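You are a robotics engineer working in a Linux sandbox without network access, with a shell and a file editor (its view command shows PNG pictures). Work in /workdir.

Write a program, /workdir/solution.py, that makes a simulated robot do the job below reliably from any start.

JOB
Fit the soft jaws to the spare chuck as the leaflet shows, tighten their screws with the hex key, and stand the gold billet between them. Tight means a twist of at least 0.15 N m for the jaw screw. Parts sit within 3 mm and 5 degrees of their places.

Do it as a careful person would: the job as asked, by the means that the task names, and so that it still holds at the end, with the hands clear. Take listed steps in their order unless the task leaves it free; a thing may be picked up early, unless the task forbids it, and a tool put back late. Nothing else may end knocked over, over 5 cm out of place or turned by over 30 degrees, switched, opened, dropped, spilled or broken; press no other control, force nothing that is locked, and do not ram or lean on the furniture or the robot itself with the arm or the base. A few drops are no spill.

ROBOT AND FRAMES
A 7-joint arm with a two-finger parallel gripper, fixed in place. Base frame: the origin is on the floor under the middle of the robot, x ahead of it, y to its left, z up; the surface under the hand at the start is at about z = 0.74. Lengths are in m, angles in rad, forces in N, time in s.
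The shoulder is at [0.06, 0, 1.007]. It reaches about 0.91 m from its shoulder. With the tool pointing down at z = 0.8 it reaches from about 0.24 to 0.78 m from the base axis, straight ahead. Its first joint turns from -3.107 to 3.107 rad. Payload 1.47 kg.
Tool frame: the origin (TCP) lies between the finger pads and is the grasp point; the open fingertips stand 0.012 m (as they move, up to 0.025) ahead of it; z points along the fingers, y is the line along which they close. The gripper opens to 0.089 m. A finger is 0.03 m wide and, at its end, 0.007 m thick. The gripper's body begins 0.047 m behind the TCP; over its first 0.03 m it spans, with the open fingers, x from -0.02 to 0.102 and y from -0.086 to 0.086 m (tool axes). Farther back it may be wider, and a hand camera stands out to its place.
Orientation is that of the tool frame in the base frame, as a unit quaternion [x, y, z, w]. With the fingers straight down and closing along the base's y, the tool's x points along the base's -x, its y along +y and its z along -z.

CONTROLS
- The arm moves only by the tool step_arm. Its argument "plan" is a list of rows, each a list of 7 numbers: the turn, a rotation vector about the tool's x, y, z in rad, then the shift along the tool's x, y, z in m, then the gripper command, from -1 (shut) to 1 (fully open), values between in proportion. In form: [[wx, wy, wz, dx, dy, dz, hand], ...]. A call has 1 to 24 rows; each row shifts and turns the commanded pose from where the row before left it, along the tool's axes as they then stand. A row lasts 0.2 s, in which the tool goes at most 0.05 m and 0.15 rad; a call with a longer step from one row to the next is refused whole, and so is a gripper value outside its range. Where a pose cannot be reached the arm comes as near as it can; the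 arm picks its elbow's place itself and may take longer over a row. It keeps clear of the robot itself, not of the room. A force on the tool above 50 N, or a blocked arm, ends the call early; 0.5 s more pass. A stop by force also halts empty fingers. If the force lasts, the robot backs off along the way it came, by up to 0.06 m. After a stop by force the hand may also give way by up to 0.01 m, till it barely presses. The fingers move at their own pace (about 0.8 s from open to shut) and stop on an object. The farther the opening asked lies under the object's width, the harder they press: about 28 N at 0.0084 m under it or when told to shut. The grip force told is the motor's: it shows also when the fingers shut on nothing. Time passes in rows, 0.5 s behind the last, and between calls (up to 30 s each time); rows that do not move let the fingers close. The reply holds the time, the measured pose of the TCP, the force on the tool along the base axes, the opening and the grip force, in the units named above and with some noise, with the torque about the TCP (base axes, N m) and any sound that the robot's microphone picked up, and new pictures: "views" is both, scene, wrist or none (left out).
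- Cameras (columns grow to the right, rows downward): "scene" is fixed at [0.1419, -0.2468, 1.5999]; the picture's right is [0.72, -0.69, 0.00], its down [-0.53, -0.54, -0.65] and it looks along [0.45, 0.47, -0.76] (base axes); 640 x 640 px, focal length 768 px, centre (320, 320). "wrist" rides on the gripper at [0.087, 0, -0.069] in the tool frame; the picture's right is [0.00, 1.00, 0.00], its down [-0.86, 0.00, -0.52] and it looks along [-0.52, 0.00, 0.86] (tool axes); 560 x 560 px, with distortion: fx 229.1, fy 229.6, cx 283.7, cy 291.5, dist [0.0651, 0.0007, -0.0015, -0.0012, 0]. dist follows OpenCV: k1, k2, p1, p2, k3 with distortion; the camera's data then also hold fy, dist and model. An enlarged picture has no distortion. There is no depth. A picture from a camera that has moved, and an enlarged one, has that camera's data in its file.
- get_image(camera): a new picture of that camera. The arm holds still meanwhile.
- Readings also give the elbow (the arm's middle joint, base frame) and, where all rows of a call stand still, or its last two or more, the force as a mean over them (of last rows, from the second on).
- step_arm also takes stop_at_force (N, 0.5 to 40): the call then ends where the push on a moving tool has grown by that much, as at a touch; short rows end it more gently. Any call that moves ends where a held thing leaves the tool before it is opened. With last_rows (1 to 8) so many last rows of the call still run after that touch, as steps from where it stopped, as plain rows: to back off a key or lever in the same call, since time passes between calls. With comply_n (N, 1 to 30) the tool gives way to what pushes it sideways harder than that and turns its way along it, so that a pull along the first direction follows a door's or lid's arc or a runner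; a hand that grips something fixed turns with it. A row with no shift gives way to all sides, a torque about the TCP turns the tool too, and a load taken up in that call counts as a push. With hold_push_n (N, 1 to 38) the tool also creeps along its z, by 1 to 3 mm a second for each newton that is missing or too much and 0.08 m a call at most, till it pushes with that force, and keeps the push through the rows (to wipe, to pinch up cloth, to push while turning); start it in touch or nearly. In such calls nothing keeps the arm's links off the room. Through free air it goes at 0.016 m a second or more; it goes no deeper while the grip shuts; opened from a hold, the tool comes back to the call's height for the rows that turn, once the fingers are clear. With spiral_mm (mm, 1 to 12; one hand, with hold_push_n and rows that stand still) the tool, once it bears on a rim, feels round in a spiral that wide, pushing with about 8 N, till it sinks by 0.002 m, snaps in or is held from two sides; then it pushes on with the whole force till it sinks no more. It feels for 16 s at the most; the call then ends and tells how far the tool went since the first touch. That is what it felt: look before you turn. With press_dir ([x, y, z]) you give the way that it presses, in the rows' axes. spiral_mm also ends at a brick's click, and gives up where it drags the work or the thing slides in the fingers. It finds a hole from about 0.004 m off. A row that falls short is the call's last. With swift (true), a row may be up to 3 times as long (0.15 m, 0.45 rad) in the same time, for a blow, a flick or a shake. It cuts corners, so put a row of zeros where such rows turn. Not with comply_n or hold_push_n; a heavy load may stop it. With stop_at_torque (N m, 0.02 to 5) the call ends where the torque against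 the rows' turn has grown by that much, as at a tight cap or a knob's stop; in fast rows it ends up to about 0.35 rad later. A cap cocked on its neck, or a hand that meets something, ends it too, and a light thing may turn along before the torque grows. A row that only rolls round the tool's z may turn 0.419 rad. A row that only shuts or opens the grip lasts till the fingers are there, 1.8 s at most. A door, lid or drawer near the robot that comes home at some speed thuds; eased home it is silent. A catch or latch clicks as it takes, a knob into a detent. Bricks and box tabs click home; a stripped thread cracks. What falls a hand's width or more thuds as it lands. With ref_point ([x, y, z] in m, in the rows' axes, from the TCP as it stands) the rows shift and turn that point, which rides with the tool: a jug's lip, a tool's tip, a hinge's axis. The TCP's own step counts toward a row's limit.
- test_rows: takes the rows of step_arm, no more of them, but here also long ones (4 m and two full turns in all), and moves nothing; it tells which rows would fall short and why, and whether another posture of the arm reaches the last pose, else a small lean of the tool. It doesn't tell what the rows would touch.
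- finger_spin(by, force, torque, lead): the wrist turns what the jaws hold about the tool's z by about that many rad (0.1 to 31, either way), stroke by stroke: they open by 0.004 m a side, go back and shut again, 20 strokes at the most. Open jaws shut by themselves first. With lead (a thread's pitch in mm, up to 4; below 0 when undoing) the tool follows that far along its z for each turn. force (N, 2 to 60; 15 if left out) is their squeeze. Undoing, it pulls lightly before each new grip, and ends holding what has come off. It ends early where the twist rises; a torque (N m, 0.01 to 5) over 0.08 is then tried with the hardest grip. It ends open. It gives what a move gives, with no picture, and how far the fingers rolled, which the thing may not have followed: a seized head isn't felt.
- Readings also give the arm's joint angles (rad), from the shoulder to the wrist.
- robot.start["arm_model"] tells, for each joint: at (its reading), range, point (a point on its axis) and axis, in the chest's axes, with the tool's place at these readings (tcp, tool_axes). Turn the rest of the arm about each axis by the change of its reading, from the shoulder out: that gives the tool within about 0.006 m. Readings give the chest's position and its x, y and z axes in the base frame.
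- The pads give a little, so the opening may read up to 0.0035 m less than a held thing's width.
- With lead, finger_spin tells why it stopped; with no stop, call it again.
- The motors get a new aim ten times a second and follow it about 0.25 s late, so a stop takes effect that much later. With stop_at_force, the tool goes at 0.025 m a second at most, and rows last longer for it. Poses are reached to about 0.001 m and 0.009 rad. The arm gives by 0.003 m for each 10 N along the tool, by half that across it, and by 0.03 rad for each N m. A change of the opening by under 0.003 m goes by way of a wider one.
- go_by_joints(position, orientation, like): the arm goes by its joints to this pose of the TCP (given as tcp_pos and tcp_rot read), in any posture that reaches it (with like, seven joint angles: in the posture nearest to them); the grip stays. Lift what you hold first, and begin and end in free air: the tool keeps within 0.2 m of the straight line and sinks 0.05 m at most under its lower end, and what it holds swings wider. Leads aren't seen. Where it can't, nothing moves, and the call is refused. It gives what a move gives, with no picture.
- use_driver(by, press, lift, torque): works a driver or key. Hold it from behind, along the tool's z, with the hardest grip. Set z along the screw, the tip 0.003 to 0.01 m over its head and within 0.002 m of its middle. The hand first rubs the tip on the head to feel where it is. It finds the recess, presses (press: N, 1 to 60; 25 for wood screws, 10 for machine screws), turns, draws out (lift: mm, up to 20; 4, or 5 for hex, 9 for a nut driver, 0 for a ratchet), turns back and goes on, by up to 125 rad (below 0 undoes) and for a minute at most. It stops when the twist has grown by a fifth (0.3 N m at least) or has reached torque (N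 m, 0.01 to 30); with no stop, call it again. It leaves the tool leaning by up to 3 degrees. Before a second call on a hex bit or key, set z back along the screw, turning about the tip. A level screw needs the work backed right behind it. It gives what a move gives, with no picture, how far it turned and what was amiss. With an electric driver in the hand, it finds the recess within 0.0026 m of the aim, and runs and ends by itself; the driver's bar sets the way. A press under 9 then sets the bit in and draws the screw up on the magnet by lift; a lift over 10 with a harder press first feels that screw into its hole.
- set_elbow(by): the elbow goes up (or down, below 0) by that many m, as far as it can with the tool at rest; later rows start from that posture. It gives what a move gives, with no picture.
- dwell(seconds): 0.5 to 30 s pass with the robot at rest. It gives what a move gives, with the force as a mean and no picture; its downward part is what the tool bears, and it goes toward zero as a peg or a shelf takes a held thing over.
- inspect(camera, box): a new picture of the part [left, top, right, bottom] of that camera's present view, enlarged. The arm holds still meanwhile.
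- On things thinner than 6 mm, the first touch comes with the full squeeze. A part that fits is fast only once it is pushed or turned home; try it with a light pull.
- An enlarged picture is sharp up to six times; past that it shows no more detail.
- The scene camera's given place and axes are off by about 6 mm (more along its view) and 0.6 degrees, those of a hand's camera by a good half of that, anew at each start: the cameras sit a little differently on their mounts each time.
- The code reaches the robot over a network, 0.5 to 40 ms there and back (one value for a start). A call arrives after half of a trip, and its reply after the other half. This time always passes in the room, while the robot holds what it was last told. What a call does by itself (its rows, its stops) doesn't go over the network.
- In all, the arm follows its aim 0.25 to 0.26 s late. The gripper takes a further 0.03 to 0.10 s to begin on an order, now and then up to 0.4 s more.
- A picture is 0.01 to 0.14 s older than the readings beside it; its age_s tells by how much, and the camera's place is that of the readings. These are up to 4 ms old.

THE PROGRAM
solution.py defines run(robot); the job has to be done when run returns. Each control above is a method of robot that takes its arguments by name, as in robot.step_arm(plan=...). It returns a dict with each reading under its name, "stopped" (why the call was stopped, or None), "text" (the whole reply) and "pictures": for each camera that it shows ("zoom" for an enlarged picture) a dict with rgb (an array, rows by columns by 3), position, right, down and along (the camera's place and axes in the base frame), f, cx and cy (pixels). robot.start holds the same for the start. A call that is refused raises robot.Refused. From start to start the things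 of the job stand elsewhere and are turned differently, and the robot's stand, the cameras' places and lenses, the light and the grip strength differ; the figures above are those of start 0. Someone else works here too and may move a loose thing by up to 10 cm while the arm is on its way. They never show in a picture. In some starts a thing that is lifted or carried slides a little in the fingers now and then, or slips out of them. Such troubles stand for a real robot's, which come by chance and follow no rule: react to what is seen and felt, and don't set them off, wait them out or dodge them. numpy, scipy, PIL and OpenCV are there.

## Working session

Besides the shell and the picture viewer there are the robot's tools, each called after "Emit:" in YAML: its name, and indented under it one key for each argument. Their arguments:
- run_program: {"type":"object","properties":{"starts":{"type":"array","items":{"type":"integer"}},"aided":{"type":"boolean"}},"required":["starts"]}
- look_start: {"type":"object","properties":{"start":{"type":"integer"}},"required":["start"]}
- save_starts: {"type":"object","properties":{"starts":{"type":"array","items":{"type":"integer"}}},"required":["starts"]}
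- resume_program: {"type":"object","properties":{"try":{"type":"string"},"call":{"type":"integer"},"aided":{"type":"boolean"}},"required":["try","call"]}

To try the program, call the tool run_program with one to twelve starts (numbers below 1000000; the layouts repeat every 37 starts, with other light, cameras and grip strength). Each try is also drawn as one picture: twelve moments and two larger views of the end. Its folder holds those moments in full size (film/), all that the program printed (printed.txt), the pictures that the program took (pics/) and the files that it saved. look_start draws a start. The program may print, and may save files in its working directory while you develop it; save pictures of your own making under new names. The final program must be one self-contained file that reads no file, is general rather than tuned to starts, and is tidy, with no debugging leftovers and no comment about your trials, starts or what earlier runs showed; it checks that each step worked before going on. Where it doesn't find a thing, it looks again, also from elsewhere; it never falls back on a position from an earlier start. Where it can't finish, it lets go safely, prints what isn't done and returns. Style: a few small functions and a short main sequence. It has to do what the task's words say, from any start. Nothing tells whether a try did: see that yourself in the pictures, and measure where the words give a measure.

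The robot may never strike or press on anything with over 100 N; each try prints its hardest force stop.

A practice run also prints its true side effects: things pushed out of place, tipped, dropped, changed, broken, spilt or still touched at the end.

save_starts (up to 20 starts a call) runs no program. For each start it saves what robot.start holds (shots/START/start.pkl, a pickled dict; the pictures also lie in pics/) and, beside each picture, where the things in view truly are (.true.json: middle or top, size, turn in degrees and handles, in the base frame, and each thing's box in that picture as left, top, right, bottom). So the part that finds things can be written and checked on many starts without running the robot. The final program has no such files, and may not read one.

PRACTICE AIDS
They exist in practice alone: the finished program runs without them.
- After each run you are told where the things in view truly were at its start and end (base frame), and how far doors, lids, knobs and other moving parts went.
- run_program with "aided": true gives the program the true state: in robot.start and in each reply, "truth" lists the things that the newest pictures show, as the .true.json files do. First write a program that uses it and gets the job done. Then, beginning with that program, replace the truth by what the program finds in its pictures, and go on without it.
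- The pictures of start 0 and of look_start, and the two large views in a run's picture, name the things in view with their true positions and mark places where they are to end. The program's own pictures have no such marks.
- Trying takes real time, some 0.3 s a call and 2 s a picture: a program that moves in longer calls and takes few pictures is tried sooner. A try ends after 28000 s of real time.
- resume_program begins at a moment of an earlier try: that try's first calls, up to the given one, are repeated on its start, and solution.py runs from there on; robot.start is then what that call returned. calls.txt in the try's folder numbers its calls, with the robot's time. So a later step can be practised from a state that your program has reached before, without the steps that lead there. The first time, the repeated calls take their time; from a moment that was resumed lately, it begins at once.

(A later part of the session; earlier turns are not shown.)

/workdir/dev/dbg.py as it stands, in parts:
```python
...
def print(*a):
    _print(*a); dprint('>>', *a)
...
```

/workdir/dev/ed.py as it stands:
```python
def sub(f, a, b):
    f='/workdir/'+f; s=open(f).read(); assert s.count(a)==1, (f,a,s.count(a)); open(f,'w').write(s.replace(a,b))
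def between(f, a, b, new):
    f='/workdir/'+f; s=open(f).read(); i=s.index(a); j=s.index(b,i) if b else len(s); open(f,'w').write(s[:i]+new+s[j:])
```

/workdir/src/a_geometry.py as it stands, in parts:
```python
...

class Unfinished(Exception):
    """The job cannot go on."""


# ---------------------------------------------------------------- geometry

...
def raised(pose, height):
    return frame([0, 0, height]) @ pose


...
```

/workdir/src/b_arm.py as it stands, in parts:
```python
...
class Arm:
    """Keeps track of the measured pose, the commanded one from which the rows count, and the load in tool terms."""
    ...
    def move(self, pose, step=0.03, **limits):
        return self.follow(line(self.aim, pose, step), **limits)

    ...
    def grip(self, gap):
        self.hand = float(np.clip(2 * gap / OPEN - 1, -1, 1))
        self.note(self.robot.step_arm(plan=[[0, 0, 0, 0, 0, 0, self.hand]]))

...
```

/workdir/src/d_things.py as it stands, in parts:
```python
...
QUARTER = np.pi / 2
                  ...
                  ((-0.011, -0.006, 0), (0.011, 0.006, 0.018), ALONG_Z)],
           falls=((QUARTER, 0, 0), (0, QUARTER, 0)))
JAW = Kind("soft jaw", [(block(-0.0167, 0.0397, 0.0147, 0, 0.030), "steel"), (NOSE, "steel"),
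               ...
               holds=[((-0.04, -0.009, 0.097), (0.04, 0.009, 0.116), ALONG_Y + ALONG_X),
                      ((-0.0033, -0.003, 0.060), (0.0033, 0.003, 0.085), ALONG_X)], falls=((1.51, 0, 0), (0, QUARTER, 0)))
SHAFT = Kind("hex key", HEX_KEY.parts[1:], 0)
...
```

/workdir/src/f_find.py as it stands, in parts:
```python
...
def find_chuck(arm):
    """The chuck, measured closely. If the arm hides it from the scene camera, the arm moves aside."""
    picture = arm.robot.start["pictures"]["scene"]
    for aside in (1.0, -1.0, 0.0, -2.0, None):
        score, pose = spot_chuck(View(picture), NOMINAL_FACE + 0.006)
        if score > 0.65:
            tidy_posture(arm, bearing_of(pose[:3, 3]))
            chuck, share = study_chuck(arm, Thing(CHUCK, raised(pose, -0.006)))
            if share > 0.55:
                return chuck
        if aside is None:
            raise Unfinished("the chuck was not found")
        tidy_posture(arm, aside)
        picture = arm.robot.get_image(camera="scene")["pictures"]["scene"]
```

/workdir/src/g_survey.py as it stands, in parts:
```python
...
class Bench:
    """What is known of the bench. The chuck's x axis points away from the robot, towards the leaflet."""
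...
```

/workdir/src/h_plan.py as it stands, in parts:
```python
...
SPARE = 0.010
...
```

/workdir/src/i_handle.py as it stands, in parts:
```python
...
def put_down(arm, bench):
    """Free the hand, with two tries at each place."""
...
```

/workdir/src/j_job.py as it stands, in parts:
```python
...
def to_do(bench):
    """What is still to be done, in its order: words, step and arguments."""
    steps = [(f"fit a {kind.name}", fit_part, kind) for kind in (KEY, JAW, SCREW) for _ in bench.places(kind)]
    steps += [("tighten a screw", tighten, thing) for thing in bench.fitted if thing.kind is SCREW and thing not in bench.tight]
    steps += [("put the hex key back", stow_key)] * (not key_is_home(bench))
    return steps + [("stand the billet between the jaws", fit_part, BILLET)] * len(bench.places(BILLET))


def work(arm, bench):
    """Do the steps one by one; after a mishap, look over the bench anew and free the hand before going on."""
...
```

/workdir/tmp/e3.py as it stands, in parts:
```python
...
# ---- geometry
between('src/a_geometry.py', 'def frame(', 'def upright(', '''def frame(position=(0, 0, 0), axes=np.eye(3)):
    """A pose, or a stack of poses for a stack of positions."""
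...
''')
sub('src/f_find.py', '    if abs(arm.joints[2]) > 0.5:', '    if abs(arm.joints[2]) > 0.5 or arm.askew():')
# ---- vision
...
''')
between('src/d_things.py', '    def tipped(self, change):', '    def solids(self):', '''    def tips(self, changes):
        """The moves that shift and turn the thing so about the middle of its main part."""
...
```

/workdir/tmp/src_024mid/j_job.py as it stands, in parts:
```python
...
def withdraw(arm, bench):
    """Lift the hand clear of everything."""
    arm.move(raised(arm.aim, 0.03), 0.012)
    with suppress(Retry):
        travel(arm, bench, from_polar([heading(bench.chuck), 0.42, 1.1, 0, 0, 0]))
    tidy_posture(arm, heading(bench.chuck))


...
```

```bash
cd /workdir; cat src/h_plan.py src/i_handle.py
```

```text
# ---------------------------------------------------------------- planning

HOVER = 0.048
SPARE = 0.010
DROP_IN = 0.009
SMALL_TILTS, ALL_TILTS = np.radians([0, -10, 10, -20, 20]), np.radians(np.arange(-180, 180, 5))


@dataclass
class Plan:
    thing: Thing
    grasp: np.ndarray         # the tool in the thing's frame
    width: float
    goal: Thing


def laden(arm):
    """Points on the hand and its load, and how far each is to stay from other things."""
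    points, margins = hand_shape(arm.gap, arm.gap)
    cargo = carry(arm.load.pose, arm.load.kind.skin) if arm.load else points[:0]
    return np.r_[points, cargo], np.r_[margins, np.zeros(len(cargo))]


def route(arm, bench, goal):
    """The lowest way to a tool pose that is within reach and keeps the hand and its load clear; empty if there is none."""
    start, end, ends = arm.polar(), to_polar(goal[None])[0], np.array([arm.aim, goal])
    needed = min(0.015, bench.clearance(ends, *laden(arm)).min() - 0.001)
    ways = [[start, end]]
    for rise, radius in product((0, 0.03, 0.06, 0.1, 0.15), (1, 0.62, 0.5)):
        z = min(max(start[2], end[2]) + rise, 1.15)
        ways.append([start, *[np.r_[p[0], min(p[1], radius), z, p[3:]] for p in (start, end)], end])
    for way in ways:
        path = sweep(way)
        if norm(wrists(path), axis=1).max() < REACH + 0.003 and bends(path).min() > min(0.2, bends(ends).min() - 0.1):
            if bench.clearance(sweep(way, 0.3), *laden(arm)).min() >= needed:
                return path
    return []


def travel(arm, bench, goal):
    """Go to a tool pose; where the tool leans, the elbow is lifted now and then on the way."""
    arm.lift_elbow()
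    path = route(arm, bench, goal)
    if not len(path):
        raise Retry("there is no clear way")
    count = 8 if path[:, 2, 2].max() > -0.9 else 24
    for first in range(0, len(path), count):
        if not arm.follow(path[first:first + count]):
            raise Retry(arm.reply["stopped"] or "the arm fell short")
        arm.lift_elbow()


def withdraw(arm, bench):
    """Lift the hand clear of everything."""
    arm.move(raised(arm.aim, 0.03), 0.012)
    with suppress(Retry):
        travel(arm, bench, from_polar([heading(bench.chuck), 0.42, 1.1, 0, 0, 0]))
    tidy_posture(arm, heading(bench.chuck))


def visit(arm, bench, poses):
    """Go to the first of these tool poses that is easy to get to; False if there is none."""
    if arm.askew() and not arm.load:
        withdraw(arm, bench)
    for pose in poses[reachable(poses) & (bends(poses) > 0.3) & (bench.clearance(poses, *laden(arm)) > 0.015)][:3]:
        with suppress(Retry):
            travel(arm, bench, pose)
            return True
    return False


def grasps(kind, hold, axes):
    """Grasps with these tool axes at many depths: the tool poses, the width held and how much the pads cover."""
    low, high = np.array(hold)
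    spots = np.stack(np.meshgrid(*np.linspace(low, high, 17).T), -1).reshape(-1, 3)
    spots = (spots - (low + high) / 2) @ axes
    if kind.turns:
        width = np.ptp(spots[:, 1])
    else:
        width, spots = high[0] - low[0], spots[norm((spots @ axes.T)[:, :2], axis=1) < 0.3 * high[0]]
    options = list(product(np.linspace(-1, 1.5, 21) * spots[:, 2].max(), (0, -0.004, 0.004, -0.008, 0.008, -0.012, 0.012)))
    poses = [frame((low + high) / 2, axes) @ frame([side, 0, depth - fingertip(width)]) for depth, side in options]
    cover = [np.mean((np.abs(spots[:, 0] - side) <= 0.015) & (spots[:, 2] <= depth + 1e-6) & (spots[:, 2] > depth - 0.036))
             * (1 - 15 * abs(side)) * (1 + depth) for depth, side in options]
    return np.array(poses), width, np.array(cover) / max(cover)


def strain(pose):
    """How awkward a tool pose is."""
    _, _, _, twist, *lean = to_polar(pose[None])[0]
    if norm(lean) > 1.1 or abs(twist) > TWIST:
        return np.inf
    return 1.5 * norm(lean) + 0.02 * twist ** 2 + 3 * max(0.45 - bends(pose[None])[0], 0)


def usable(bench, poses, width, but=None, slack=0.0):
    """Which of these tool poses can be reached from above, with room to open the fingers, and have not failed before."""
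    good = reachable(poses) & reachable(frame([0, 0, HOVER]) @ poses)
    for snag in bench.snags:
        good &= (norm((poses - snag)[:, :3, 3], axis=1) > 0.012) | (norm((poses - snag)[:, :3, :3], axis=(1, 2)) > 0.2)
    if good.any():
        good[good] = bench.clearance(poses[good], *hand_shape(min(width + SPARE, OPEN), width), but, slack) > 0
    return good


def choose(bench, things, goals, tilts, least_cover=0.25):
    """The easiest way to take one of the things to one of the goals with a single grasp, or None."""
    kind, options, best, least = things[0].kind, [], None, np.inf
    for thing, (*hold, closings), tilt in product(things, kind.holds, tilts):
        for closing in closings:
            anchor = frame(np.mean(hold, 0), turn(closing) @ pointing_down(0, tilt))
            cost = strain(thing.pose @ anchor) + 0.8 * (kind.turns and closing not in ALONG_Y)
            if cost < np.inf:
                options.append((cost, thing, hold, anchor))
    for cost, thing, hold, anchor in sorted(options, key=lambda option: option[0]):
        if cost > least:
            break
        poses, width, cover = grasps(kind, hold, anchor[:3, :3])
        good = cover >= least_cover
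        good[good] = usable(bench, thing.pose @ poses[good], width)
        poses = poses[good]
        cover = cover[good] * np.where(usable(bench, thing.pose @ poses, width, thing, 0.003), 1, 0.3) if good.any() else []
        for extra, goal in sorted(((strain(goal.pose @ anchor) + 2 * cant(goal), goal) for goal in goals if good.any()),
                                  key=lambda pair: pair[0]):
            if cost + extra - np.log(cover.max()) >= least:
                break
            both = cover * usable(bench, goal.pose @ poses, width, thing)
            if both.any() and cost + extra - np.log(both.max()) < least:
                best, least = Plan(thing, poses[both.argmax()], width, goal), cost + extra - np.log(both.max())
    return best


def cant(thing):
    """How far a thing is from lying flat on one of its sides."""
    return np.arccos(min(np.abs(thing.pose[2, :3]).max(), 1))


def free_spot(bench, thing):
    """A place on the table near a thing, within easy reach and with room all round."""
    spots = carry(bench.chuck, [[x, y, TABLE] for x in np.arange(-0.18, 0.1, 0.02) for y in np.arange(-0.4, 0.41, 0.02)])
    room = distances(spots + [0, 0, 0.006], bench.solids(thing)[1:]).min(1)
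    radius = norm((spots - SHOULDER)[:, :2], axis=1)
    return spots[np.argmax(10 * np.minimum(room, 0.1) - 5 * np.maximum(np.abs(radius - 0.56) - 0.08, 0)
                           - norm(spots - thing.middle(), axis=1))]


def variants(places):
    """The poses in which things at these places look the same."""
    return [replace(place, pose=place.pose @ upright(yaw=yaw)) for place in places
            for yaw in np.arange(0, 6.28, 2 * np.pi / (place.kind.turns or 12))]


def slots(bench, kind):
    """Lists of places, the better first, in the empty holes that take a thing of this kind."""
    def empty(stand):
        return [hole for hole in bench.holes(stand) if all(norm(hole - t.pose[:3, 3]) > 0.012 for t in bench.rivals(kind))]

    if kind is SCREW:
        yield variants([Thing(SCREW, raised(frame(hole), DROP_IN), RACK.height - HOLE_FLOOR - DROP_IN) for hole in empty(RACK)])
    if kind is HEX_KEY:
        for stand, yaws in ((HOLDER, [0]), (RACK, np.arange(0, 6.28, np.pi / 6)), (HOLDER, np.arange(0, 6.28, np.pi / 6))):
            yield [Thing(HEX_KEY, upright(*hole, (bench.key_yaw or 0) + yaw), stand.height - HOLE_FLOOR, stand is RACK)
                   for hole in empty(stand) for yaw in yaws]


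def stopovers(bench, thing):
    """Lists of places, the better first, where a thing can be put to be taken anew."""
    kind, spot = thing.kind, free_spot(bench, thing)
    yaws = bearing_of(spot) + np.radians([45, -45, 135, -135, 75, -75, 105, -105, 15, -15, 165, -165])
    yield from slots(bench, kind)
    if not kind.stand:
        cants = [(0, 0, 0)] + [(0.4, 0, 0), (-0.4, 0, 0), (0, 0.4, 0), (0, -0.4, 0)] * (not thing.stands_up())
        yield [resting(kind, spot, cant).moved(0, 0, 0, yaw) for cant in cants for yaw in yaws]
    if not thing.stands_up():
        lying = [resting(kind, spot, np.array(kind.falls[0]) * more) for more in (1, -1, 1.25, -1.25)]
        yield [t.moved(0, 0, 0, bearing_of(spot) + yaw - np.arctan2(-t.pose[1, 2], -t.pose[0, 2]))
               for t in lying for yaw in (0.9, -0.9, 1.3, -1.3)]
        lying = [resting(kind, spot, Rotation.from_matrix(thing.pose[:3, :3]).as_rotvec())] + lying
        yield [t.moved(0, 0, 0, yaw) for t in lying for yaw in yaws]


def plan_stopover(bench, thing):
    for places in stopovers(bench, thing):
        plan = places and choose(bench, [thing], places, ALL_TILTS)
        if plan:
            return plan
    raise Retry(f"there is no way to take the {thing.kind.name}")


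# ---------------------------------------------------------------- handling

def relocate(arm, thing, span=0.008, least=0.45):
    """Look closely at a thing that should be here, and measure where it is."""
    view = arm.look_at(thing.corners(), span + 0.007)
    yaws = np.arange(-0.24, 0.25, 0.08) if thing.kind.turns else [0]
    found = search(view, [thing.moved(0, 0, 0, yaw) for yaw in yaws], span * (1 + thing.wobbly), 0.001)
    found, share = refine([view], found)
    DEBUG("relocate", arm, thing, found, share)
    if share < least:
        raise Retry(f"the {thing.kind.name} is not where it should be")
    return found


def feel_tip(arm, bench, key):
    """Measure how the hex key has slid and pitched in the fingers: stand it like this on a flat spot and look at its tip."""
    seat = key @ inv(held(arm))
    travel(arm, bench, raised(seat, 0.022))
    if arm.move(raised(seat, -0.008), 0.005, stop_at_force=4):
        raise Retry("the hex key's tip met nothing")
    was = arm.pose @ held(arm)
    was = raised(was, key[2, 3] - was[2, 3])
    arm.load = Thing(HEX_KEY, inv(arm.pose) @ was)
    shaft, along = Thing(SHAFT, was), np.cross(arm.pose[:3, 1], [0, 0, 1])
    view = arm.look_at(shaft.corners()[:6], 0.025)
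    found = search(view, [shaft.moved(*along * shift) for shift in np.arange(-0.014, 0.0141, 0.001)], 0.001, 0.001)
    DEBUG("relocate", arm, shaft, refine([view], found)[0], refine([view], found)[1])
    tip = refine([view], found)[0].pose[:3, 3]
    axis = carry(was, HEX_KEY.parts[0][0].mean(0)) - tip
    arm.load = Thing(HEX_KEY, inv(arm.pose) @ frame(tip, turn(np.cross(was[:3, 2], axis / norm(axis))) @ was[:3, :3]))
    DEBUG("tip", arm, was, arm.pose @ arm.load.pose)
    arm.move(raised(arm.aim, 0.022), 0.012)


def held(arm):
    """The load in tool terms, if it is still there."""
    if not arm.load:
        raise Retry("the hand has lost its load")
    return arm.load.pose


def backed(pose, height):
    """A tool pose drawn back as near to straight up as the flat of the fingers allows."""
    return frame(height * (np.array([0, 0, 1]) - pose[2, 1] * pose[:3, 1])) @ pose


def pick(arm, bench, plan):
    """Take a thing up."""
    kind = plan.thing.kind
    arm.grip(plan.width + SPARE)
    if arm.askew():
        withdraw(arm, bench)
    travel(arm, bench, backed(plan.thing.pose @ plan.grasp, HOVER))
    bench.loose.remove(plan.thing)
    bench.handled.add(kind)
    bench.origin = relocate(arm, plan.thing)
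    goal = bench.origin.pose @ plan.grasp
    arm.move(backed(goal, HOVER))
    bench.snags.append(goal)
    if not arm.move(backed(goal, 0.001), stop_at_force=5) or not arm.settle(goal):
        raise Retry(f"the fingers met something on the way to the {kind.name}")
    miss = inv(arm.pose) @ goal
    arm.grip(0)
    DEBUG("grip", arm, plan)
    if not -0.004 < arm.gap - plan.width < 0.002:
        arm.grip(max(arm.gap, plan.width) + SPARE)
        raise Retry(f"the fingers did not close on the {kind.name}")
    bench.snags.pop()
    pitch = Rotation.from_matrix(miss[:3, :3]).as_rotvec() * [0, 1, 0]
    arm.load = Thing(kind, screwed(miss[:3, 3] * [1, 0, 1], pitch) @ inv(plan.grasp))
    if kind is HEX_KEY and bench.key_yaw is None:
        bench.key_yaw = heading(bench.origin.pose)
    if not arm.move(raised(goal, HOVER), 0.012) or not arm.load:
        raise Retry(f"the {kind.name} did not come up")


def lower(arm, seat, depth):
    """Lower the load into a seat of this depth, feeling for the seat if it catches; True if it went in."""
    def short():
        return arm.pose[2, 3] - seat[2, 3]

    slack = min(0.65 * depth, 0.008) if depth else 0.012
    if arm.move(raised(seat, depth + 0.005), stop_at_force=5):
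        arm.settle(raised(seat, depth + 0.004))
        arm.move(raised(arm.aim, -depth - 0.008), 0.002, stop_at_force=5)
    DEBUG("lowered", arm, seat)
    for width in (3, 6):
        if depth and arm.load and short() > slack:
            arm.act("step_arm", plan=[[0, 0, 0, 0, 0, 0, arm.hand]] * 10, hold_push_n=8, spiral_mm=width,
                    press_dir=(-arm.pose[2, :3]).tolist())
            DEBUG("spiral", arm, seat)
    return arm.load and short() < slack


def aim_at_hole(arm, bench, goal, stand):
    """Look past the load at the stand of a place; returns the place as it then is."""
    axes = (goal.pose @ inv(held(arm)))[:3, :3]
    if not visit(arm, bench, np.array([arm.viewpoint(stand.middle(), axes, d) for d in np.arange(0.18, 0.4, 0.02)])):
        travel(arm, bench, raised(goal.pose @ inv(held(arm)), HOVER))
    bench.loose.remove(stand)
    try:
        found = relocate(arm, stand, least=0.6)
    except Retry:
        bench.loose += spot(bench, [arm.look_at(stand.corners(), 0.11)], stand.kind)[:1]
        raise
    bench.loose.append(found)
    goal = replace(goal, pose=frame(carry(found.pose @ inv(stand.pose), goal.pose[:3, 3]), goal.pose[:3, :3]))
    sight = np.linspace(arm.camera[:3, 3], held(arm)[:3, 3], 100)
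    if goal.kind is HEX_KEY and distances(sight, arm.load.solids())[:, 0].min() > 0.001:
        feel_tip(arm, bench, goal.pose @ frame([0, 0.015, goal.sunk]))
    return goal


def put(arm, bench, goal):
    """Carry the load to a place, seat it there and let go; returns it as it is then seen."""
    if bench.stand_of(goal):
        goal = aim_at_hole(arm, bench, goal, bench.stand_of(goal))
    seat = goal.pose @ inv(held(arm))
    travel(arm, bench, raised(seat, min(goal.sunk + 0.02, HOVER)))
    seated = lower(arm, seat, goal.sunk)
    if seated:
        arm.grip(arm.gap + SPARE)
    arm.move(raised(arm.aim, HOVER - max(arm.aim[2, 3] - seat[2, 3], 0)), 0.012)
    if not seated:
        raise Retry(f"the {goal.kind.name} did not go into its place")
    return relocate(arm, settled(bench, goal))


def settled(bench, thing):
    """How a thing that is let go like this comes to rest."""
    if thing.kind is SCREW and 0 < thing.sunk < 0.02:
        return Thing(SCREW, raised(thing.pose, -DROP_IN), thing.sunk + DROP_IN)
    if cant(thing) < 0.2:
        return thing
    axis = np.abs(thing.pose[2, :3]).argmax()
    hinge = np.cross(thing.pose[:3, axis] * np.sign(thing.pose[2, axis]), [0, 0, 1])
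    edge = thing.corners()[thing.corners()[:, 2].argmin()]
    return Thing(thing.kind, screwed(edge, hinge * cant(thing) / norm(hinge)) @ frame(-edge) @ thing.pose)


def havens(arm, bench):
    """The best place for the load in a stand, where it came from, and on a free spot of the table, as far as there is one."""
    load = Thing(arm.load.kind, arm.pose @ arm.load.pose)
    anywhere = resting(load.kind, free_spot(bench, load), Rotation.from_matrix(load.pose[:3, :3]).as_rotvec())
    for places in [*slots(bench, load.kind), [bench.origin] * (not bench.origin.sunk),
                   [anywhere.moved(0, 0, 0, yaw) for yaw in np.arange(0, 6.28, 0.5)]]:
        seats = {place: place.pose @ inv(arm.load.pose) for place in places}
        places = [place for place in places if strain(seats[place]) < np.inf and usable(bench, seats[place][None], arm.gap)[0]]
        if places:
            yield min(places, key=lambda place: strain(seats[place]))


def put_down(arm, bench):
    """Free the hand, with two tries at each place."""
    for attempt in range(8):
        for place in list(havens(arm, bench))[:attempt // 2 + 1][-1:]:
            try:
                return bench.loose.append(put(arm, bench, place))
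            except Retry:
                if not arm.load:
                    raise
    raise Retry(f"there is no place to put the {arm.load.kind.name} down")


def take(arm, bench, kind, planner):
    """Take up a thing of this kind as the planner says; if it finds no way, first bring the thing to a handier place."""
    for _ in range(4):
        standing = [thing for thing in bench.nearest(kind) if thing.stands_up()]
        plan = standing and planner(standing)
        if plan:
            pick(arm, bench, plan)
            return plan.goal
        plan = plan_stopover(bench, bench.nearest(kind)[0])
        pick(arm, bench, plan)
        bench.loose.append(put(arm, bench, plan.goal))
    raise Retry(f"the {kind.name} could not be taken up")
```

```bash
cd /workdir; cat src/j_job.py dev/dbg.py dev/inject.py; cat dev/lg2 dev/ed.py
```

```text
# ---------------------------------------------------------------- the job

TORQUE = 0.3
STROKE = 5.2
DRIVER_DEPTH = 0.038
PATIENCE = 10


def fit_part(arm, bench, kind):
    """Bring one more thing of this kind to its place on the chuck."""
    place = take(arm, bench, kind, lambda things: choose(bench, things, variants(bench.places(kind)), SMALL_TILTS, 0.35))
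    if not sits(put(arm, bench, place), place):
        raise Retry(f"the {kind.name} does not sit right")
    bench.fitted.append(place)


def plan_driver(bench, key):
    """A grasp on the hex key from straight behind, or None."""
    width, length = np.ptp(HEX_KEY.corners, axis=0)[1:]
    options = [frame([0, 0, length - DRIVER_DEPTH + fingertip(width)], pointing_down(yaw)) for yaw in (0, np.pi)]
    options = [grasp for grasp in options if usable(bench, (key.pose @ grasp)[None], width)[0]]
    return options and Plan(key, min(options, key=lambda grasp: strain(key.pose @ grasp)), width, key)


def wound_back(arm, point):
    """The hex key upright with its tip at a point, and the hand turned back for a stroke."""
    return upright(*point, heading(frame(axes=pointing_down(bearing_of(point) + STROKE / 2)) @ held(arm)))


def ready_driver(arm, bench):
    """Have the hex key straight and deep in the hand, and know where its tip is."""
    spot = carry(bench.chuck @ upright(yaw=2 * np.pi / 3), [0.066, 0, JAW_TOP])
    for _ in range(3):
        if not arm.load:
            take(arm, bench, HEX_KEY, lambda keys: plan_driver(bench, keys[0]))
        feel_tip(arm, bench, wound_back(arm, spot))
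        depth = HEX_KEY.height + fingertip(arm.gap) - held(arm)[2, 3]
        if abs(held(arm)[0, 2]) < 0.08 and depth > 0.018:
            return
        put_down(arm, bench)
    raise Retry("the hex key does not stay straight in the hand")


def twist_screw(arm, angle, step, torque):
    """Press on the hex key and turn it clockwise about its tip; True if the twist has grown by this torque."""
    count = round(angle / step)
    for first in range(0, count, 24):
        row = [*(-step * arm.aim[2, :3]).tolist(), 0, 0, 0, arm.hand]
        arm.act("step_arm", plan=[row] * min(count - first, 24), ref_point=held(arm)[:3, 3].tolist(),
                hold_push_n=6, stop_at_torque=torque)
        DEBUG("twist", arm)
        if arm.reply["stopped"]:
            return "torque" in arm.reply["stopped"]
    return False


def tighten(arm, bench, screw):
    """Run a screw down with the hex key, stroke by stroke, until it is home and tight."""
    head = carry(screw.pose, [0, 0, SCREW.height])
    for _ in range(16):
        ready_driver(arm, bench)
        seat = wound_back(arm, head) @ inv(held(arm))
        travel(arm, bench, raised(seat, 0.012))
        arm.settle(raised(seat, 0.004))
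        arm.move(raised(arm.aim, -0.022), 0.002, stop_at_force=4)
        DEBUG("head", arm, head)
        tight = twist_screw(arm, STROKE, 0.11, TORQUE)
        sunk = arm.pose[2, 3] - seat[2, 3]
        arm.move(raised(arm.aim, 0.012 - sunk), 0.004)
        if tight and sunk < SCREW_HOME - SCREW_LOOSE:
            bench.tight.append(screw)
            return
    raise Retry("a screw does not come tight")


def key_is_home(bench):
    return any(thing.kind is HEX_KEY and thing.sunk and not thing.wobbly for thing in bench.loose)


def stow_key(arm, bench):
    """Return the hex key to its holder, by way of the rack if the holder is too far for the hand as it holds the key."""
    if arm.load:
        put_down(arm, bench)
    if not key_is_home(bench):
        place = take(arm, bench, HEX_KEY, lambda keys: choose(bench, keys, next(slots(bench, HEX_KEY)), ALL_TILTS))
        bench.loose.append(put(arm, bench, place))


def to_do(bench):
    """What is still to be done, in its order: words, step and arguments."""
    steps = [(f"fit a {kind.name}", fit_part, kind) for kind in (KEY, JAW, SCREW) for _ in bench.places(kind)]
    steps += [("tighten a screw", tighten, thing) for thing in bench.fitted if thing.kind is SCREW and thing not in bench.tight]
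    steps += [("put the hex key back", stow_key)] * (not key_is_home(bench))
    return steps + [("stand the billet between the jaws", fit_part, BILLET)] * len(bench.places(BILLET))


def work(arm, bench):
    """Do the steps one by one; after a mishap, look over the bench anew and free the hand before going on."""
    mishaps, known = 0, False
    while to_do(bench) and mishaps < PATIENCE:
        try:
            if not known:
                if arm.load:
                    put_down(arm, bench)
                withdraw(arm, bench)
                survey(arm, bench)
                known = True
            else:
                _, step, *arguments = to_do(bench)[0]
                step(arm, bench, *arguments)
                mishaps = 0
        except Retry as mishap:
            print(f"{mishap}; looking again")
            mishaps, known = mishaps + 1, False


def run(robot):
    arm = Arm(robot)
    bench = Bench(find_chuck(arm))
    work(arm, bench)
    withdraw(arm, bench)
    print("Not done: " + ", ".join(words for words, *_ in to_do(bench)) if to_do(bench) else "Done.")

# ================= debug layer (development only) =================
import pickle, time as _time
np.set_printoptions(suppress=True, precision=2, linewidth=200)
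LOG = []; HEAD = np.zeros(3)
_print = print
def dprint(*a):
    with open('dbg.txt', 'a') as fh: _print(*a, file=fh)
def print(*a):
    _print(*a); dprint('>>', *a)
class Spy:
    def __init__(self, robot):
        self._r = robot; self.start = robot.start; self.Refused = robot.Refused; self.n = 0; self.last = robot.start
    def __getattr__(self, name):
        f = getattr(self._r, name)
        def call(**kw):
            r = f(**kw); self.n += 1
            if 'tcp_pos' in r: self.last = r
            if r.get('pictures'):
                pic = dict(list(r['pictures'].values())[0]); rgb = pic.pop('rgb')
                LOG.append(dict(n=self.n, pic=pic, png=cv2.imencode('.png', rgb)[1], truth=r.get('truth'), tcp=self.last['tcp_pos'], rot=self.last['tcp_rot'], gap=self.last['finger_gap'], t=self.last['t'], joints=self.last['joint angles']))
                with open('log.pkl', 'ab') as fh: pickle.dump(LOG[-1], fh)
            odd = {k: v for k, v in r.items() if k.startswith(('heard', 'out of', 'turned', 'the tool went'))}
            st = r.get('stopped')
            if odd or (st and 'as was asked' not in st):
                dprint(f'   [{self.n} t={r.get("t")} {name}]', st or '', odd or '', 'p', r.get('tcp_pos'), 'gap', r.get('finger_gap'), 'J', np.round(self.last['joint angles'], 1))
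            return r
        return call
NAMES = {KEY: 'brass drive key', JAW: 'soft jaw', SCREW: 'jaw screw', HEX_KEY: 'red-handled hex key', BILLET: 'anodized setting billet', RACK: 'screw rack', HOLDER: 'key holder', SHAFT: 'red-handled hex key'}
MID = {KEY: [0, 0, .009], JAW: [.0063, 0, .015], SCREW: [0, 0, .0215], HEX_KEY: [0, 0, .058], BILLET: [0, 0, .03], RACK: [0, 0, .014], HOLDER: [0, 0, .02], SHAFT: [0, 0, .058]}
def vs_truth(thing):
    T = [t for t in (LOG[-1]['truth'] or []) if t['name'] == NAMES[thing.kind]]
    if not T: return None
    c = carry(thing.pose, MID[thing.kind]); t = min(T, key=lambda t: norm(c - t['centre']))
    dy = (np.degrees(heading(thing.pose)) - t['yaw'] + 90) % 180 - 90 if thing.kind.turns else 0
    return np.r_[(c - t['centre']) * 1000, dy].round(1)
def flat(t): return t.kind.name, t.pose, t.sunk, t.wobbly
def dump(b): return dict(chuck=b.chuck, leaflet=b.leaflet, loose=[flat(t) for t in b.loose], fitted=[flat(t) for t in b.fitted], handled=[k.name for k in b.handled], key_yaw=b.key_yaw)
_follow = Arm.follow
def follow(self, path, **limits):
    ok = _follow(self, path, **limits)
    if not ok and not self.reply['stopped']:
        dprint(self.robot.n, 'SHORT', (inv(self.pose) @ path[-1])[:3, 3].round(3), len(path), 'polar', to_polar(self.pose[None])[0], 'J', np.round(self.joints, 1), [l for l in self.reply['text'].split('\n') if 'short' in l or 'reach' in l])
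    return ok
Arm.follow = follow
def DEBUG(what, arm, *a):
    n = f'{arm.robot.n} t{arm.reply["t"]:.0f}'
    if what in ('relocate', 'hold'):
        with open('things.pkl', 'ab') as fh: pickle.dump((what, len(LOG) - 1, 'shaft' if a[0].kind is SHAFT else a[0].kind.name, a[0].pose, a[0].sunk, a[1].pose, arm.mount, arm.pose), fh)
    if what == 'relocate' and a[0].kind is SHAFT and a[2] > 0.1: pass
    elif what == 'relocate':
        dprint(n, 'see', a[0].kind.name, 'moved', ((a[1].pose - a[0].pose)[:2, 3] * 1000).round(1), f'{np.degrees(apart(a[0].pose, a[1].pose)[1]):.1f} share {a[2]:.2f} err', vs_truth(a[1]))
    elif what == 'hold':
        dprint(n, '  hold', (a[3] * [1000, 1000, 57.3]).round(1), f'share {a[2]:.2f} err0', vs_truth(a[0]), 'err', vs_truth(a[1]))
    elif what == 'survey':
        with open('cases.pkl', 'ab') as fh: pickle.dump(('survey', list(range(len(LOG)))[-400:], [v.told for v in a[1]], dump(a[0]), arm.mount), fh)
    elif what == 'examine':
        b = a[1]
        if b:
            with open('things.pkl', 'ab') as fh:
                for i in range(len(a[2])): pickle.dump((what, len(LOG) - 1 - i, b.kind.name, a[0].pose, b.sunk, b.pose, arm.mount, arm.pose), fh)
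            with open('cases.pkl', 'ab') as fh: pickle.dump(('examine', list(range(len(LOG)))[-len(a[2]):], flat(a[0]), flat(b), dump(a[3]), arm.mount), fh)
        dprint(n, 'examine', a[0].kind.name, ((inv(a[3].chuck) @ frame(a[0].middle()))[:3, 3] * 1000).round(), 'up', a[0].pose[2, :3].round(), '->', *([b.pose[2, :3].round(2), contrasts(a[2], b), 'err', vs_truth(b)] if b else []))
    elif what == 'tip':
        l = inv(arm.pose) @ a[1]; was = inv(arm.pose) @ a[0]
        dprint(n, '  tip', (l[:3, 3] * 1000).round(1), 'change', ((l - was)[:3, 3] * 1000).round(1), f'pitch {np.degrees(l[0, 2]):.1f} err', vs_truth(Thing(HEX_KEY, a[1])), 'screws', [(round(t['centre'][2] * 1000), t['yaw']) for t in LOG[-1]['truth'] or [] if t['name'] == 'jaw screw'])
    elif what in ('head', 'twist'):
        if what == 'head': HEAD[:] = a[0]
        if arm.load: dprint(n, '   ', what, (((arm.pose @ arm.load.pose)[:3, 3] - HEAD) * 1000).round(1), 'F', arm.reply['contact_force'], 'M', arm.reply['moment'], f'J3 {arm.joints[2]:.1f}')
    elif what == 'grip':
        dprint(n, f'  grip gap {arm.gap*1000:.1f}/{a[0].width*1000:.0f} tilt {np.degrees(np.arccos(min(1,-arm.pose[2,2]))):.0f} bend {bends(arm.pose[None])[0]:.1f} J', np.round(arm.joints, 1))
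    elif what in ('lowered', 'spiral'):
        dprint(n, ' ', what, ((arm.pose - a[0])[:3, 3] * 1000).round(1), 'F', arm.reply['contact_force'])
    elif what != 'driver': dprint(n, what, *a)
_run = run
def run(robot):
    import traceback
    try: _run(Spy(robot))
    except Exception as e:
        dprint(traceback.format_exc()); _print('CRASH', repr(e), traceback.extract_tb(e.__traceback__)[-1][1:3])
# drop injection (practice only)
PATIENCE = 5
DROPS = {KEY: 2, JAW: 2, SCREW: 2, HEX_KEY: 2, BILLET: 1}
RNG = None; FULL = False
_travel = travel
def travel(arm, bench, goal):
    if arm.load and DROPS[arm.load.kind] > 0 and apart(goal, arm.pose)[0] > 0.1 and RNG.random() < (0.7 if arm.load.kind in (HEX_KEY, BILLET) else 0.55):
        kind = arm.load.kind; DROPS[kind] -= 1
        path = route(arm, bench, goal)
        if len(path):
            k = int(RNG.integers(0, len(path))); first = max(0, k - 18)
            if first: arm.follow(path[:first])
            rows = []
            for i, pose in enumerate(path[first:k + 4], first):
                step, arm.aim = inv(arm.aim) @ pose, pose
                rows.append([*Rotation.from_matrix(step[:3, :3]).as_rotvec().tolist(), *step[:3, 3].tolist(), -1.0 if i < k - 1 else min(1.0, 2 * (arm.gap + 0.006) / OPEN - 1)])
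            arm.hand = rows[-1][-1]; arm.act('step_arm', plan=rows)
            dprint(arm.robot.n, 'INJECT', kind.name, k, len(path), ((inv(bench.chuck) @ path[k])[:3, 3] * 1000).round())
            raise Retry('dropped')
    _travel(arm, bench, goal)
_tighten = tighten
def tighten(arm, bench, screw):
    if FULL and not bench.tight: return _tighten(arm, bench, screw)
    ready_driver(arm, bench)
    if DROPS[HEX_KEY] and len(bench.tight) < 2: put_down(arm, bench)
    bench.tight.append(screw)
_twist = twist_screw
def twist_screw(arm, angle, step, torque):
    ok = _twist(arm, angle, step, torque)
    if ok:
        tip = (arm.pose @ arm.load.pose)[:3, 3]; out = []
        for i in range(30):
            arm.note(arm.robot.step_arm(plan=[[*(-0.02 * arm.aim[2, :3]).tolist(), 0, 0, 0, -1], [0, 0, 0, 0, 0, 0, -1], [0, 0, 0, 0, 0, 0, -1]], ref_point=held(arm)[:3, 3].tolist()))
            m = arm.reply['moment'][2]
            T = min([t for t in arm.robot._r.inspect(camera='wrist', box=[200, 150, 360, 310])['truth'] if t['name'] == 'jaw screw'], key=lambda t: norm(t['centre'][:2] - tip[:2]))
            out.append((round(np.degrees(heading(arm.pose))), m, T['yaw']))
            if abs(m) > 0.9: break
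        dprint('PROBE', out, T); arm.aim = arm.pose
    return ok
def run(robot):
    global RNG, FULL
    seed = int(robot.start['pictures']['scene']['rgb'].sum()); RNG = np.random.default_rng(seed); FULL = PROBE
    try:
        arm = Arm(Spy(robot)); bench = Bench(find_chuck(arm))
        while to_do(bench):
            work(arm, bench)
            if to_do(bench):
                words, step, *args = to_do(bench)[0]; print('FAILED', words)
                if arm.load: arm.grip(OPEN)
                if step is fit_part:
                    if args[0] is JAW: break
                    place = bench.places(args[0])[0]; bench.fitted.append(place); bench.tight.append(place)
                    bench.loose = [t for t in bench.loose if t.kind is not args[0] or t.stands_up()]
                else:
                    bench.tight += bench.fitted; STOCK[HEX_KEY] = 0; bench.loose = [t for t in bench.loose if t.kind is not HEX_KEY]
                    globals()['key_is_home'] = lambda bench: True
        withdraw(arm, bench)
    except Exception as e:
        import traceback
        dprint(traceback.format_exc()); _print('CRASH', repr(e), traceback.extract_tb(e.__traceback__)[-1][1:3])
_print2 = print
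def print(*a): dprint('>>', *a) if 'FAILED' not in a else _print2(*a)
PROBE = True
#!/bin/bash
/workdir/dev/lg $1 ${2:-0} ${3:-99999} 200 | grep -v "  lowered\|twist\|  head\|PROBE\|  tip\|went\|set_elbow" | grep -v " see .*share \(0.[6-9]\|1\)" | sed 's/; looking again//; s/  */ /g; s/ bend.*//; s/examine/ex/; s/\[ /[/g; s/\. / /g; s/\.\]/]/g' | cut -c1-${4:-150}
def sub(f, a, b):
    f='/workdir/'+f; s=open(f).read(); assert s.count(a)==1, (f,a,s.count(a)); open(f,'w').write(s.replace(a,b))
def between(f, a, b, new):
    f='/workdir/'+f; s=open(f).read(); i=s.index(a); j=s.index(b,i) if b else len(s); open(f,'w').write(s[:i]+new+s[j:])
```

```bash
cd /workdir; cat > tmp/e4.py <<'EOF'
import sys; sys.path.insert(0,'/workdir/dev')
from ed import *
sub('src/d_things.py','falls=((1.51, 0, 0), (0, QUARTER, 0))','falls=((QUARTER, 0, 0), (0, QUARTER, 0))')
sub('src/j_job.py','''        except Retry as mishap:
''','''        except (Retry, arm.robot.Refused) as mishap:
''')
between('src/j_job.py','def run(robot):',None,'''def let_go(arm, bench):
    """Set down whatever is still held, as a last resort right under the hand, and lift the hand clear."""
    with suppress(Retry):
        if arm.load:
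            put_down(arm, bench)
    if arm.load:
        arm.move(raised(arm.aim, -0.4), stop_at_force=4)
        arm.grip(arm.gap + SPARE)
    withdraw(arm, bench)


def run(robot):
    arm = Arm(robot)
    chuck = find_chuck(arm)
    if not chuck:
        print("Nothing is done: the chuck was not found.")
        return
    bench = Bench(chuck)
    work(arm, bench)
    let_go(arm, bench)
    print("Not done: " + ", ".join(words for words, *_ in to_do(bench)) if to_do(bench) else "Done.")
''')
sub('src/f_find.py','''    """The chuck, measured closely. If the arm hides it from the scene camera, the arm moves aside."""
    picture = arm.robot.start["pictures"]["scene"]
    for aside in (1.0, -1.0, 0.0, -2.0, None):
        score, pose''','''    """The chuck, measured closely, or None. If the arm hides it from the scene camera, the arm moves aside."""
    picture = arm.robot.start["pictures"]["scene"]
    for aside in (1.0, -1.0, 0.0, -2.0, 0.0):
        score, pose''')
sub('src/f_find.py','''        if aside is None:
            raise Unfinished("the chuck was not found")
''','')
sub('src/a_geometry.py','''class Unfinished(Exception):
    """The job cannot go on."""


''','')
EOF
python3 tmp/e4.py; grep -n Unfinished src/*.py dev/*.py; dev/build.sh; nproc; cat dev/lg; cat dev/tfall.py; cat dev/tplan.py
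```

```text
2
#!/bin/bash
# lg run from to : debug lines between call numbers
grep -v "^contact\|^moment\|^finger\|^grip_\|^joint\|^elbow\|^chest\|^tcp\|^t:\|^$\| driver \|^turned\|^stop\|^mean\|^st$\|^sto$" /workdir/runs/$1/dbg.txt | sed 's/; the commanded pose is now the measured one//; s/ J \[.*//; s/^ *\[//; s/the tool went since the first touch/went/; s/stopped in row [0-9]*: //; s/it sank and bears again, or is held from two sides/sank/; s/ step_arm\]//; s/; trying again//' | awk -v a=${2:-0} -v b=${3:-99999} '{if ($1+0>0) n=$1+0} n>=a && n<=b' | cut -c1-${4:-150}
from tplan import *
rng=np.random.default_rng(int(sys.argv[1]))
for kind in [KN[k] for k in sys.argv[2:]]:
  for fall in kind.falls:
    for trial in range(3):
        b=bench_of(int(rng.integers(37))); t=time.time()
        b.loose=[th for th in b.loose if th.kind is not kind and (th.kind not in (KEY,JAW) or kind is KEY)]
        while True:
            side=1 if kind in (KEY,JAW) else -1
            p=carry(b.chuck,[rng.uniform(-.15,.1),side*rng.uniform(0.1,0.3),TABLE]); th=resting(kind,p,fall).moved(0,0,0,rng.uniform(0,6.28))
            if distances(th.corners()+[0,0,.002],b.solids()[1:]).min()>0.002: break
        b.loose.append(th)
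        pl=(lambda keys: plan_driver(b,keys[0])) if kind is HEX_KEY else (lambda things: choose(b, things, variants(b.places(kind)), SMALL_TILTS,0.35))
        print(kind.name,np.round(fall,1),((inv(b.chuck)@th.pose)[:2,3]*1000).round(),fake_take(b,kind,pl)[0],f'{time.time()-t:.0f}s',flush=True)
from lib import *
def bench_of(n):
    F,leaf,things=pickle.load(open(f'/workdir/tmp/layout{n}.pkl','rb'))
    b=Bench(Thing(CHUCK,F)); b.leaflet=leaf; b.loose=[Thing(KN[k],p,s) for k,p,s in things]
    if n==30: b.loose.append(resting(HEX_KEY,np.array([0.819,-0.147,b.table])).moved(0,0,0,np.radians(-115)))
    return b
def tell(plan,final):
    P=plan.thing.pose@plan.grasp; G=plan.goal.pose@plan.grasp
    tilt=np.degrees(np.arccos(np.clip([-P[2,2],-G[2,2]],-1,1))); deep=plan.thing.kind.corners[:,2].max()-carry(plan.grasp,[0,0,fingertip(plan.width)])[2]
    if final and tilt[0]<21 and min(bends(np.array([P,G])))>0.3 and plan.width<0.05: return ''
    return f'{plan.thing.kind.name[:3]}[{"" if final else "S "}t{tilt[0]:.0f}/{tilt[1]:.0f} w{plan.width*1000:.0f} d{deep*1000:.0f} c{np.degrees(cant(plan.goal)):.0f}] '
def fake_take(b,kind,planner):
    out=''
    for _ in range(4):
        st=[t for t in b.nearest(kind) if t.stands_up()]
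        plan=st and planner(st)
        if plan: b.loose.remove(plan.thing); return out+tell(plan,True),plan
        try: plan=plan_stopover(b,b.nearest(kind)[0])
        except Retry: break
        out+=tell(plan,False); b.loose.remove(plan.thing); b.loose.append(settled(b,plan.goal))
    th=b.nearest(kind)[0]; b.loose.remove(th)
    return out+f'FAIL({kind.name} r{norm((th.middle()-SHOULDER)[:2]):.3f}) ',None
class Fake: pass
if __name__=='__main__':
  for n in map(int,sys.argv[1:]):
    b=bench_of(n); out=f'{n} r{norm((b.chuck[:3,3]-SHOULDER)[:2]):.3f}: '; t=time.time()
    for kind in (KEY,JAW,SCREW):
        while b.places(kind):
            o,g=fake_take(b,kind,lambda things: choose(b, things, variants(b.places(kind)), SMALL_TILTS, 0.35)); out+=o; b.fitted.append(g.goal if g else b.places(kind)[0])
    b.key_yaw=heading(b.nearest(HEX_KEY)[0].pose)
    o,g=fake_take(b,HEX_KEY,lambda keys: plan_driver(b,keys[0])); out+=o
    if g:
        arm=Fake(); arm.load=Thing(HEX_KEY,inv(g.grasp)); worst=0; room=1
        for sc in [t for t in b.fitted if t.kind is SCREW]:
            seat=wound_back(arm,carry(sc.pose,[0,0,SCREW.height+0.012+0.01]))@g.grasp
            worst=max(worst,norm(wrists(seat[None])[0]))
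            room=min(room,b.clearance(np.array([raised(seat,-0.035)@upright(yaw=a) for a in np.arange(0,STROKE,.2)]),*hand_shape(.018,.018)).min())
        out+=f'wrist {worst:.3f} room {room:.3f} '
        b.loose.append(g.goal)
        if g.goal.wobbly: o,g=fake_take(b,HEX_KEY,lambda keys: choose(b, keys, next(slots(b,HEX_KEY)), ALL_TILTS)); out+=o; b.loose+=[g.goal] if g else []
    out+=fake_take(b,BILLET,lambda things: choose(b, things, variants(b.places(BILLET)), SMALL_TILTS))[0]
    print(out,f'{time.time()-t:.0f}s',flush=True)
```

Emit:
run_program:
  starts: [11,37,54,62]
  aided: true

```text
start 11: the program ran to its end; ended at 1708 s after 1121 calls; force stops 0; side effects: none; picture: runs/029_start11/film.png
truly, at the start (base frame, m): brass drive key middle [0.565, 0.166, 0.749], turned 9.0 degrees; soft jaw middle [0.721, 0.22, 0.755], turned -9.0 degrees; brass drive key middle [0.645, 0.263, 0.749], turned -20.0 degrees; soft jaw middle [0.731, 0.275, 0.755], turned 0.0 degrees; brass drive key middle [0.601, 0.294, 0.749], turned 108.0 degrees; soft jaw middle [0.73, 0.33, 0.755], turned 1.0 degrees; anodized setting billet middle [0.73, -0.167, 0.77], turned -155.0 degrees; jaw screw middle [0.614, -0.211, 0.767], turned -66.0 degrees; jaw screw middle [0.632, -0.253, 0.767], turned -66.0 degrees; jaw screw middle [0.651, -0.295, 0.767], turned -66.0 degrees; screw rack middle [0.632, -0.253, 0.754], turned -66.0 degrees
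truly, at the end (base frame, m): soft jaw middle [0.736, 0.021, 0.835], turned -1.0 degrees; soft jaw middle [0.667, -0.019, 0.835], turned -120.0 degrees; soft jaw middle [0.667, 0.061, 0.835], turned 120.0 degrees; anodized setting billet middle [0.69, 0.021, 0.864], turned -147.0 degrees; jaw screw middle [0.73, 0.02, 0.832], turned -46.0 degrees; jaw screw middle [0.67, -0.014, 0.832], turned -49.0 degrees; jaw screw middle [0.67, 0.055, 0.832], turned -132.0 degrees
stopped in row 12: the held thing left the tool; the commanded pose is now the measured one; looking again
Done.

start 37: the program ran to its end; ended at 1435 s after 906 calls; force stops 0; side effects: none; picture: runs/029_start37/film.png
truly, at the start (base frame, m): brass drive key middle [0.555, 0.365, 0.749], turned -109.0 degrees; soft jaw middle [0.635, 0.329, 0.755], turned 17.0 degrees; brass drive key middle [0.461, 0.37, 0.749], turned -32.0 degrees; soft jaw middle [0.806, 0.417, 0.755], turned -2.0 degrees; brass drive key middle [0.713, 0.339, 0.749], turned -1.0 degrees; soft jaw middle [0.661, 0.432, 0.755], turned 13.0 degrees; anodized setting billet middle [0.716, -0.028, 0.77], turned -66.0 degrees; jaw screw middle [0.545, -0.023, 0.767], turned -67.0 degrees; jaw screw middle [0.564, -0.065, 0.767], turned -67.0 degrees; jaw screw middle [0.582, -0.107, 0.767], turned -67.0 degrees
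truly, at the end (base frame, m): soft jaw middle [0.687, 0.171, 0.835], turned 0.0 degrees; soft jaw middle [0.617, 0.13, 0.835], turned -120.0 degrees; soft jaw middle [0.616, 0.211, 0.835], turned 120.0 degrees; anodized setting billet middle [0.64, 0.17, 0.864], turned -34.0 degrees; jaw screw middle [0.62, 0.136, 0.832], turned -70.0 degrees; jaw screw middle [0.62, 0.205, 0.832], turned -46.0 degrees; jaw screw middle [0.68, 0.17, 0.832], turned -31.0 degrees; screw rack middle [0.564, -0.065, 0.754], turned -67.0 degrees; red-handled hex key middle [0.713, -0.225, 0.804], turned -117.0 degrees
Done.

start 54: the program ran to its end; ended at 1952 s after 1184 calls; force stops 0; side effects: none; picture: runs/029_start54/film.png
truly, at the start (base frame, m): brass drive key middle [0.465, 0.398, 0.749], turned 8.0 degrees; soft jaw middle [0.601, 0.466, 0.755], turned -17.0 degrees; brass drive key middle [0.582, 0.556, 0.749], turned 2.0 degrees; soft jaw middle [0.672, 0.547, 0.755], turned 4.0 degrees; brass drive key middle [0.414, 0.545, 0.749], turned 43.0 degrees; soft jaw middle [0.621, 0.648, 0.755], turned -10.0 degrees; anodized setting billet middle [0.64, 0.058, 0.77], turned -85.0 degrees; jaw screw middle [0.501, 0.071, 0.767], turned -93.0 degrees; jaw screw middle [0.499, 0.025, 0.767], turned -93.0 degrees; jaw screw middle [0.497, -0.021, 0.767], turned -93.0 degrees; screw rack middle [0.499, 0.025, 0.754], turned -93.0 degrees; red-handled hex key middle [0.553, -0.14, 0.804], turned -98.0 degrees
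truly, at the end (base frame, m): soft jaw middle [0.637, 0.27, 0.835], turned 0.0 degrees; soft jaw middle [0.567, 0.23, 0.835], turned -120.0 degrees; soft jaw middle [0.566, 0.311, 0.835], turned 119.0 degrees; anodized setting billet middle [0.59, 0.271, 0.864], turned -51.0 degrees; jaw screw middle [0.57, 0.305, 0.832], turned -80.0 degrees; jaw screw middle [0.63, 0.27, 0.832], turned -77.0 degrees; jaw screw middle [0.57, 0.236, 0.832], turned -83.0 degrees; red-handled hex key middle [0.553, -0.139, 0.804], turned -98.0 degrees; screw rack middle [0.499, 0.024, 0.754], turned -93.0 degrees; key holder middle [0.553, -0.141, 0.76], turned -98.0 degrees
the key did not come up; looking again
the key did not come up; looking again
the key did not come up; looking again
stopped in row 8: the held thing left the tool; the commanded pose is now the measured one; looking again
Done.

start 62: the program ran to its end; ended at 2248 s after 1609 calls; force stops 0; side effects: none; picture: runs/029_start62/film.png
truly, at the start (base frame, m): brass drive key middle [0.351, -0.41, 0.749], turned -130.0 degrees; soft jaw middle [0.343, -0.682, 0.755], turned -51.0 degrees; brass drive key middle [0.443, -0.608, 0.749], turned -102.0 degrees; soft jaw middle [0.432, -0.701, 0.755], turned -67.0 degrees; brass drive key middle [0.405, -0.484, 0.749], turned -61.0 degrees; soft jaw middle [0.559, -0.576, 0.755], turned 93.0 degrees; anodized setting billet middle [0.009, -0.662, 0.77], turned 160.0 degrees; jaw screw middle [0.036, -0.483, 0.767], turned -148.0 degrees; jaw screw middle [-0.002, -0.507, 0.767], turned -148.0 degrees; jaw screw middle [-0.041, -0.532, 0.767], turned -148.0 degrees
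truly, at the end (base frame, m): soft jaw middle [0.22, -0.587, 0.835], turned -89.0 degrees; soft jaw middle [0.26, -0.516, 0.835], turned 30.0 degrees; soft jaw middle [0.18, -0.517, 0.835], turned 150.0 degrees; anodized setting billet middle [0.009, -0.662, 0.77], turned 160.0 degrees; jaw screw middle [0.185, -0.52, 0.832], turned -151.0 degrees; jaw screw middle [0.255, -0.52, 0.832], turned -123.0 degrees; jaw screw middle [0.22, -0.58, 0.832], turned -115.0 degrees; red-handled hex key middle [-0.004, -0.506, 0.804], turned 172.0 degrees; screw rack middle [-0.001, -0.505, 0.754], turned -148.0 degrees
there is no clear way; looking again
there is no clear way; looking again
there is no clear way; looking again
there is no clear way; looking again
there is no clear way; looking again
there is no clear way; looking again
there is no clear way; looking again
there is no clear way; looking again
there is no clear way; looking again
there is no clear way; looking again
Not done: put the hex key back, stand the billet between the jaws
```

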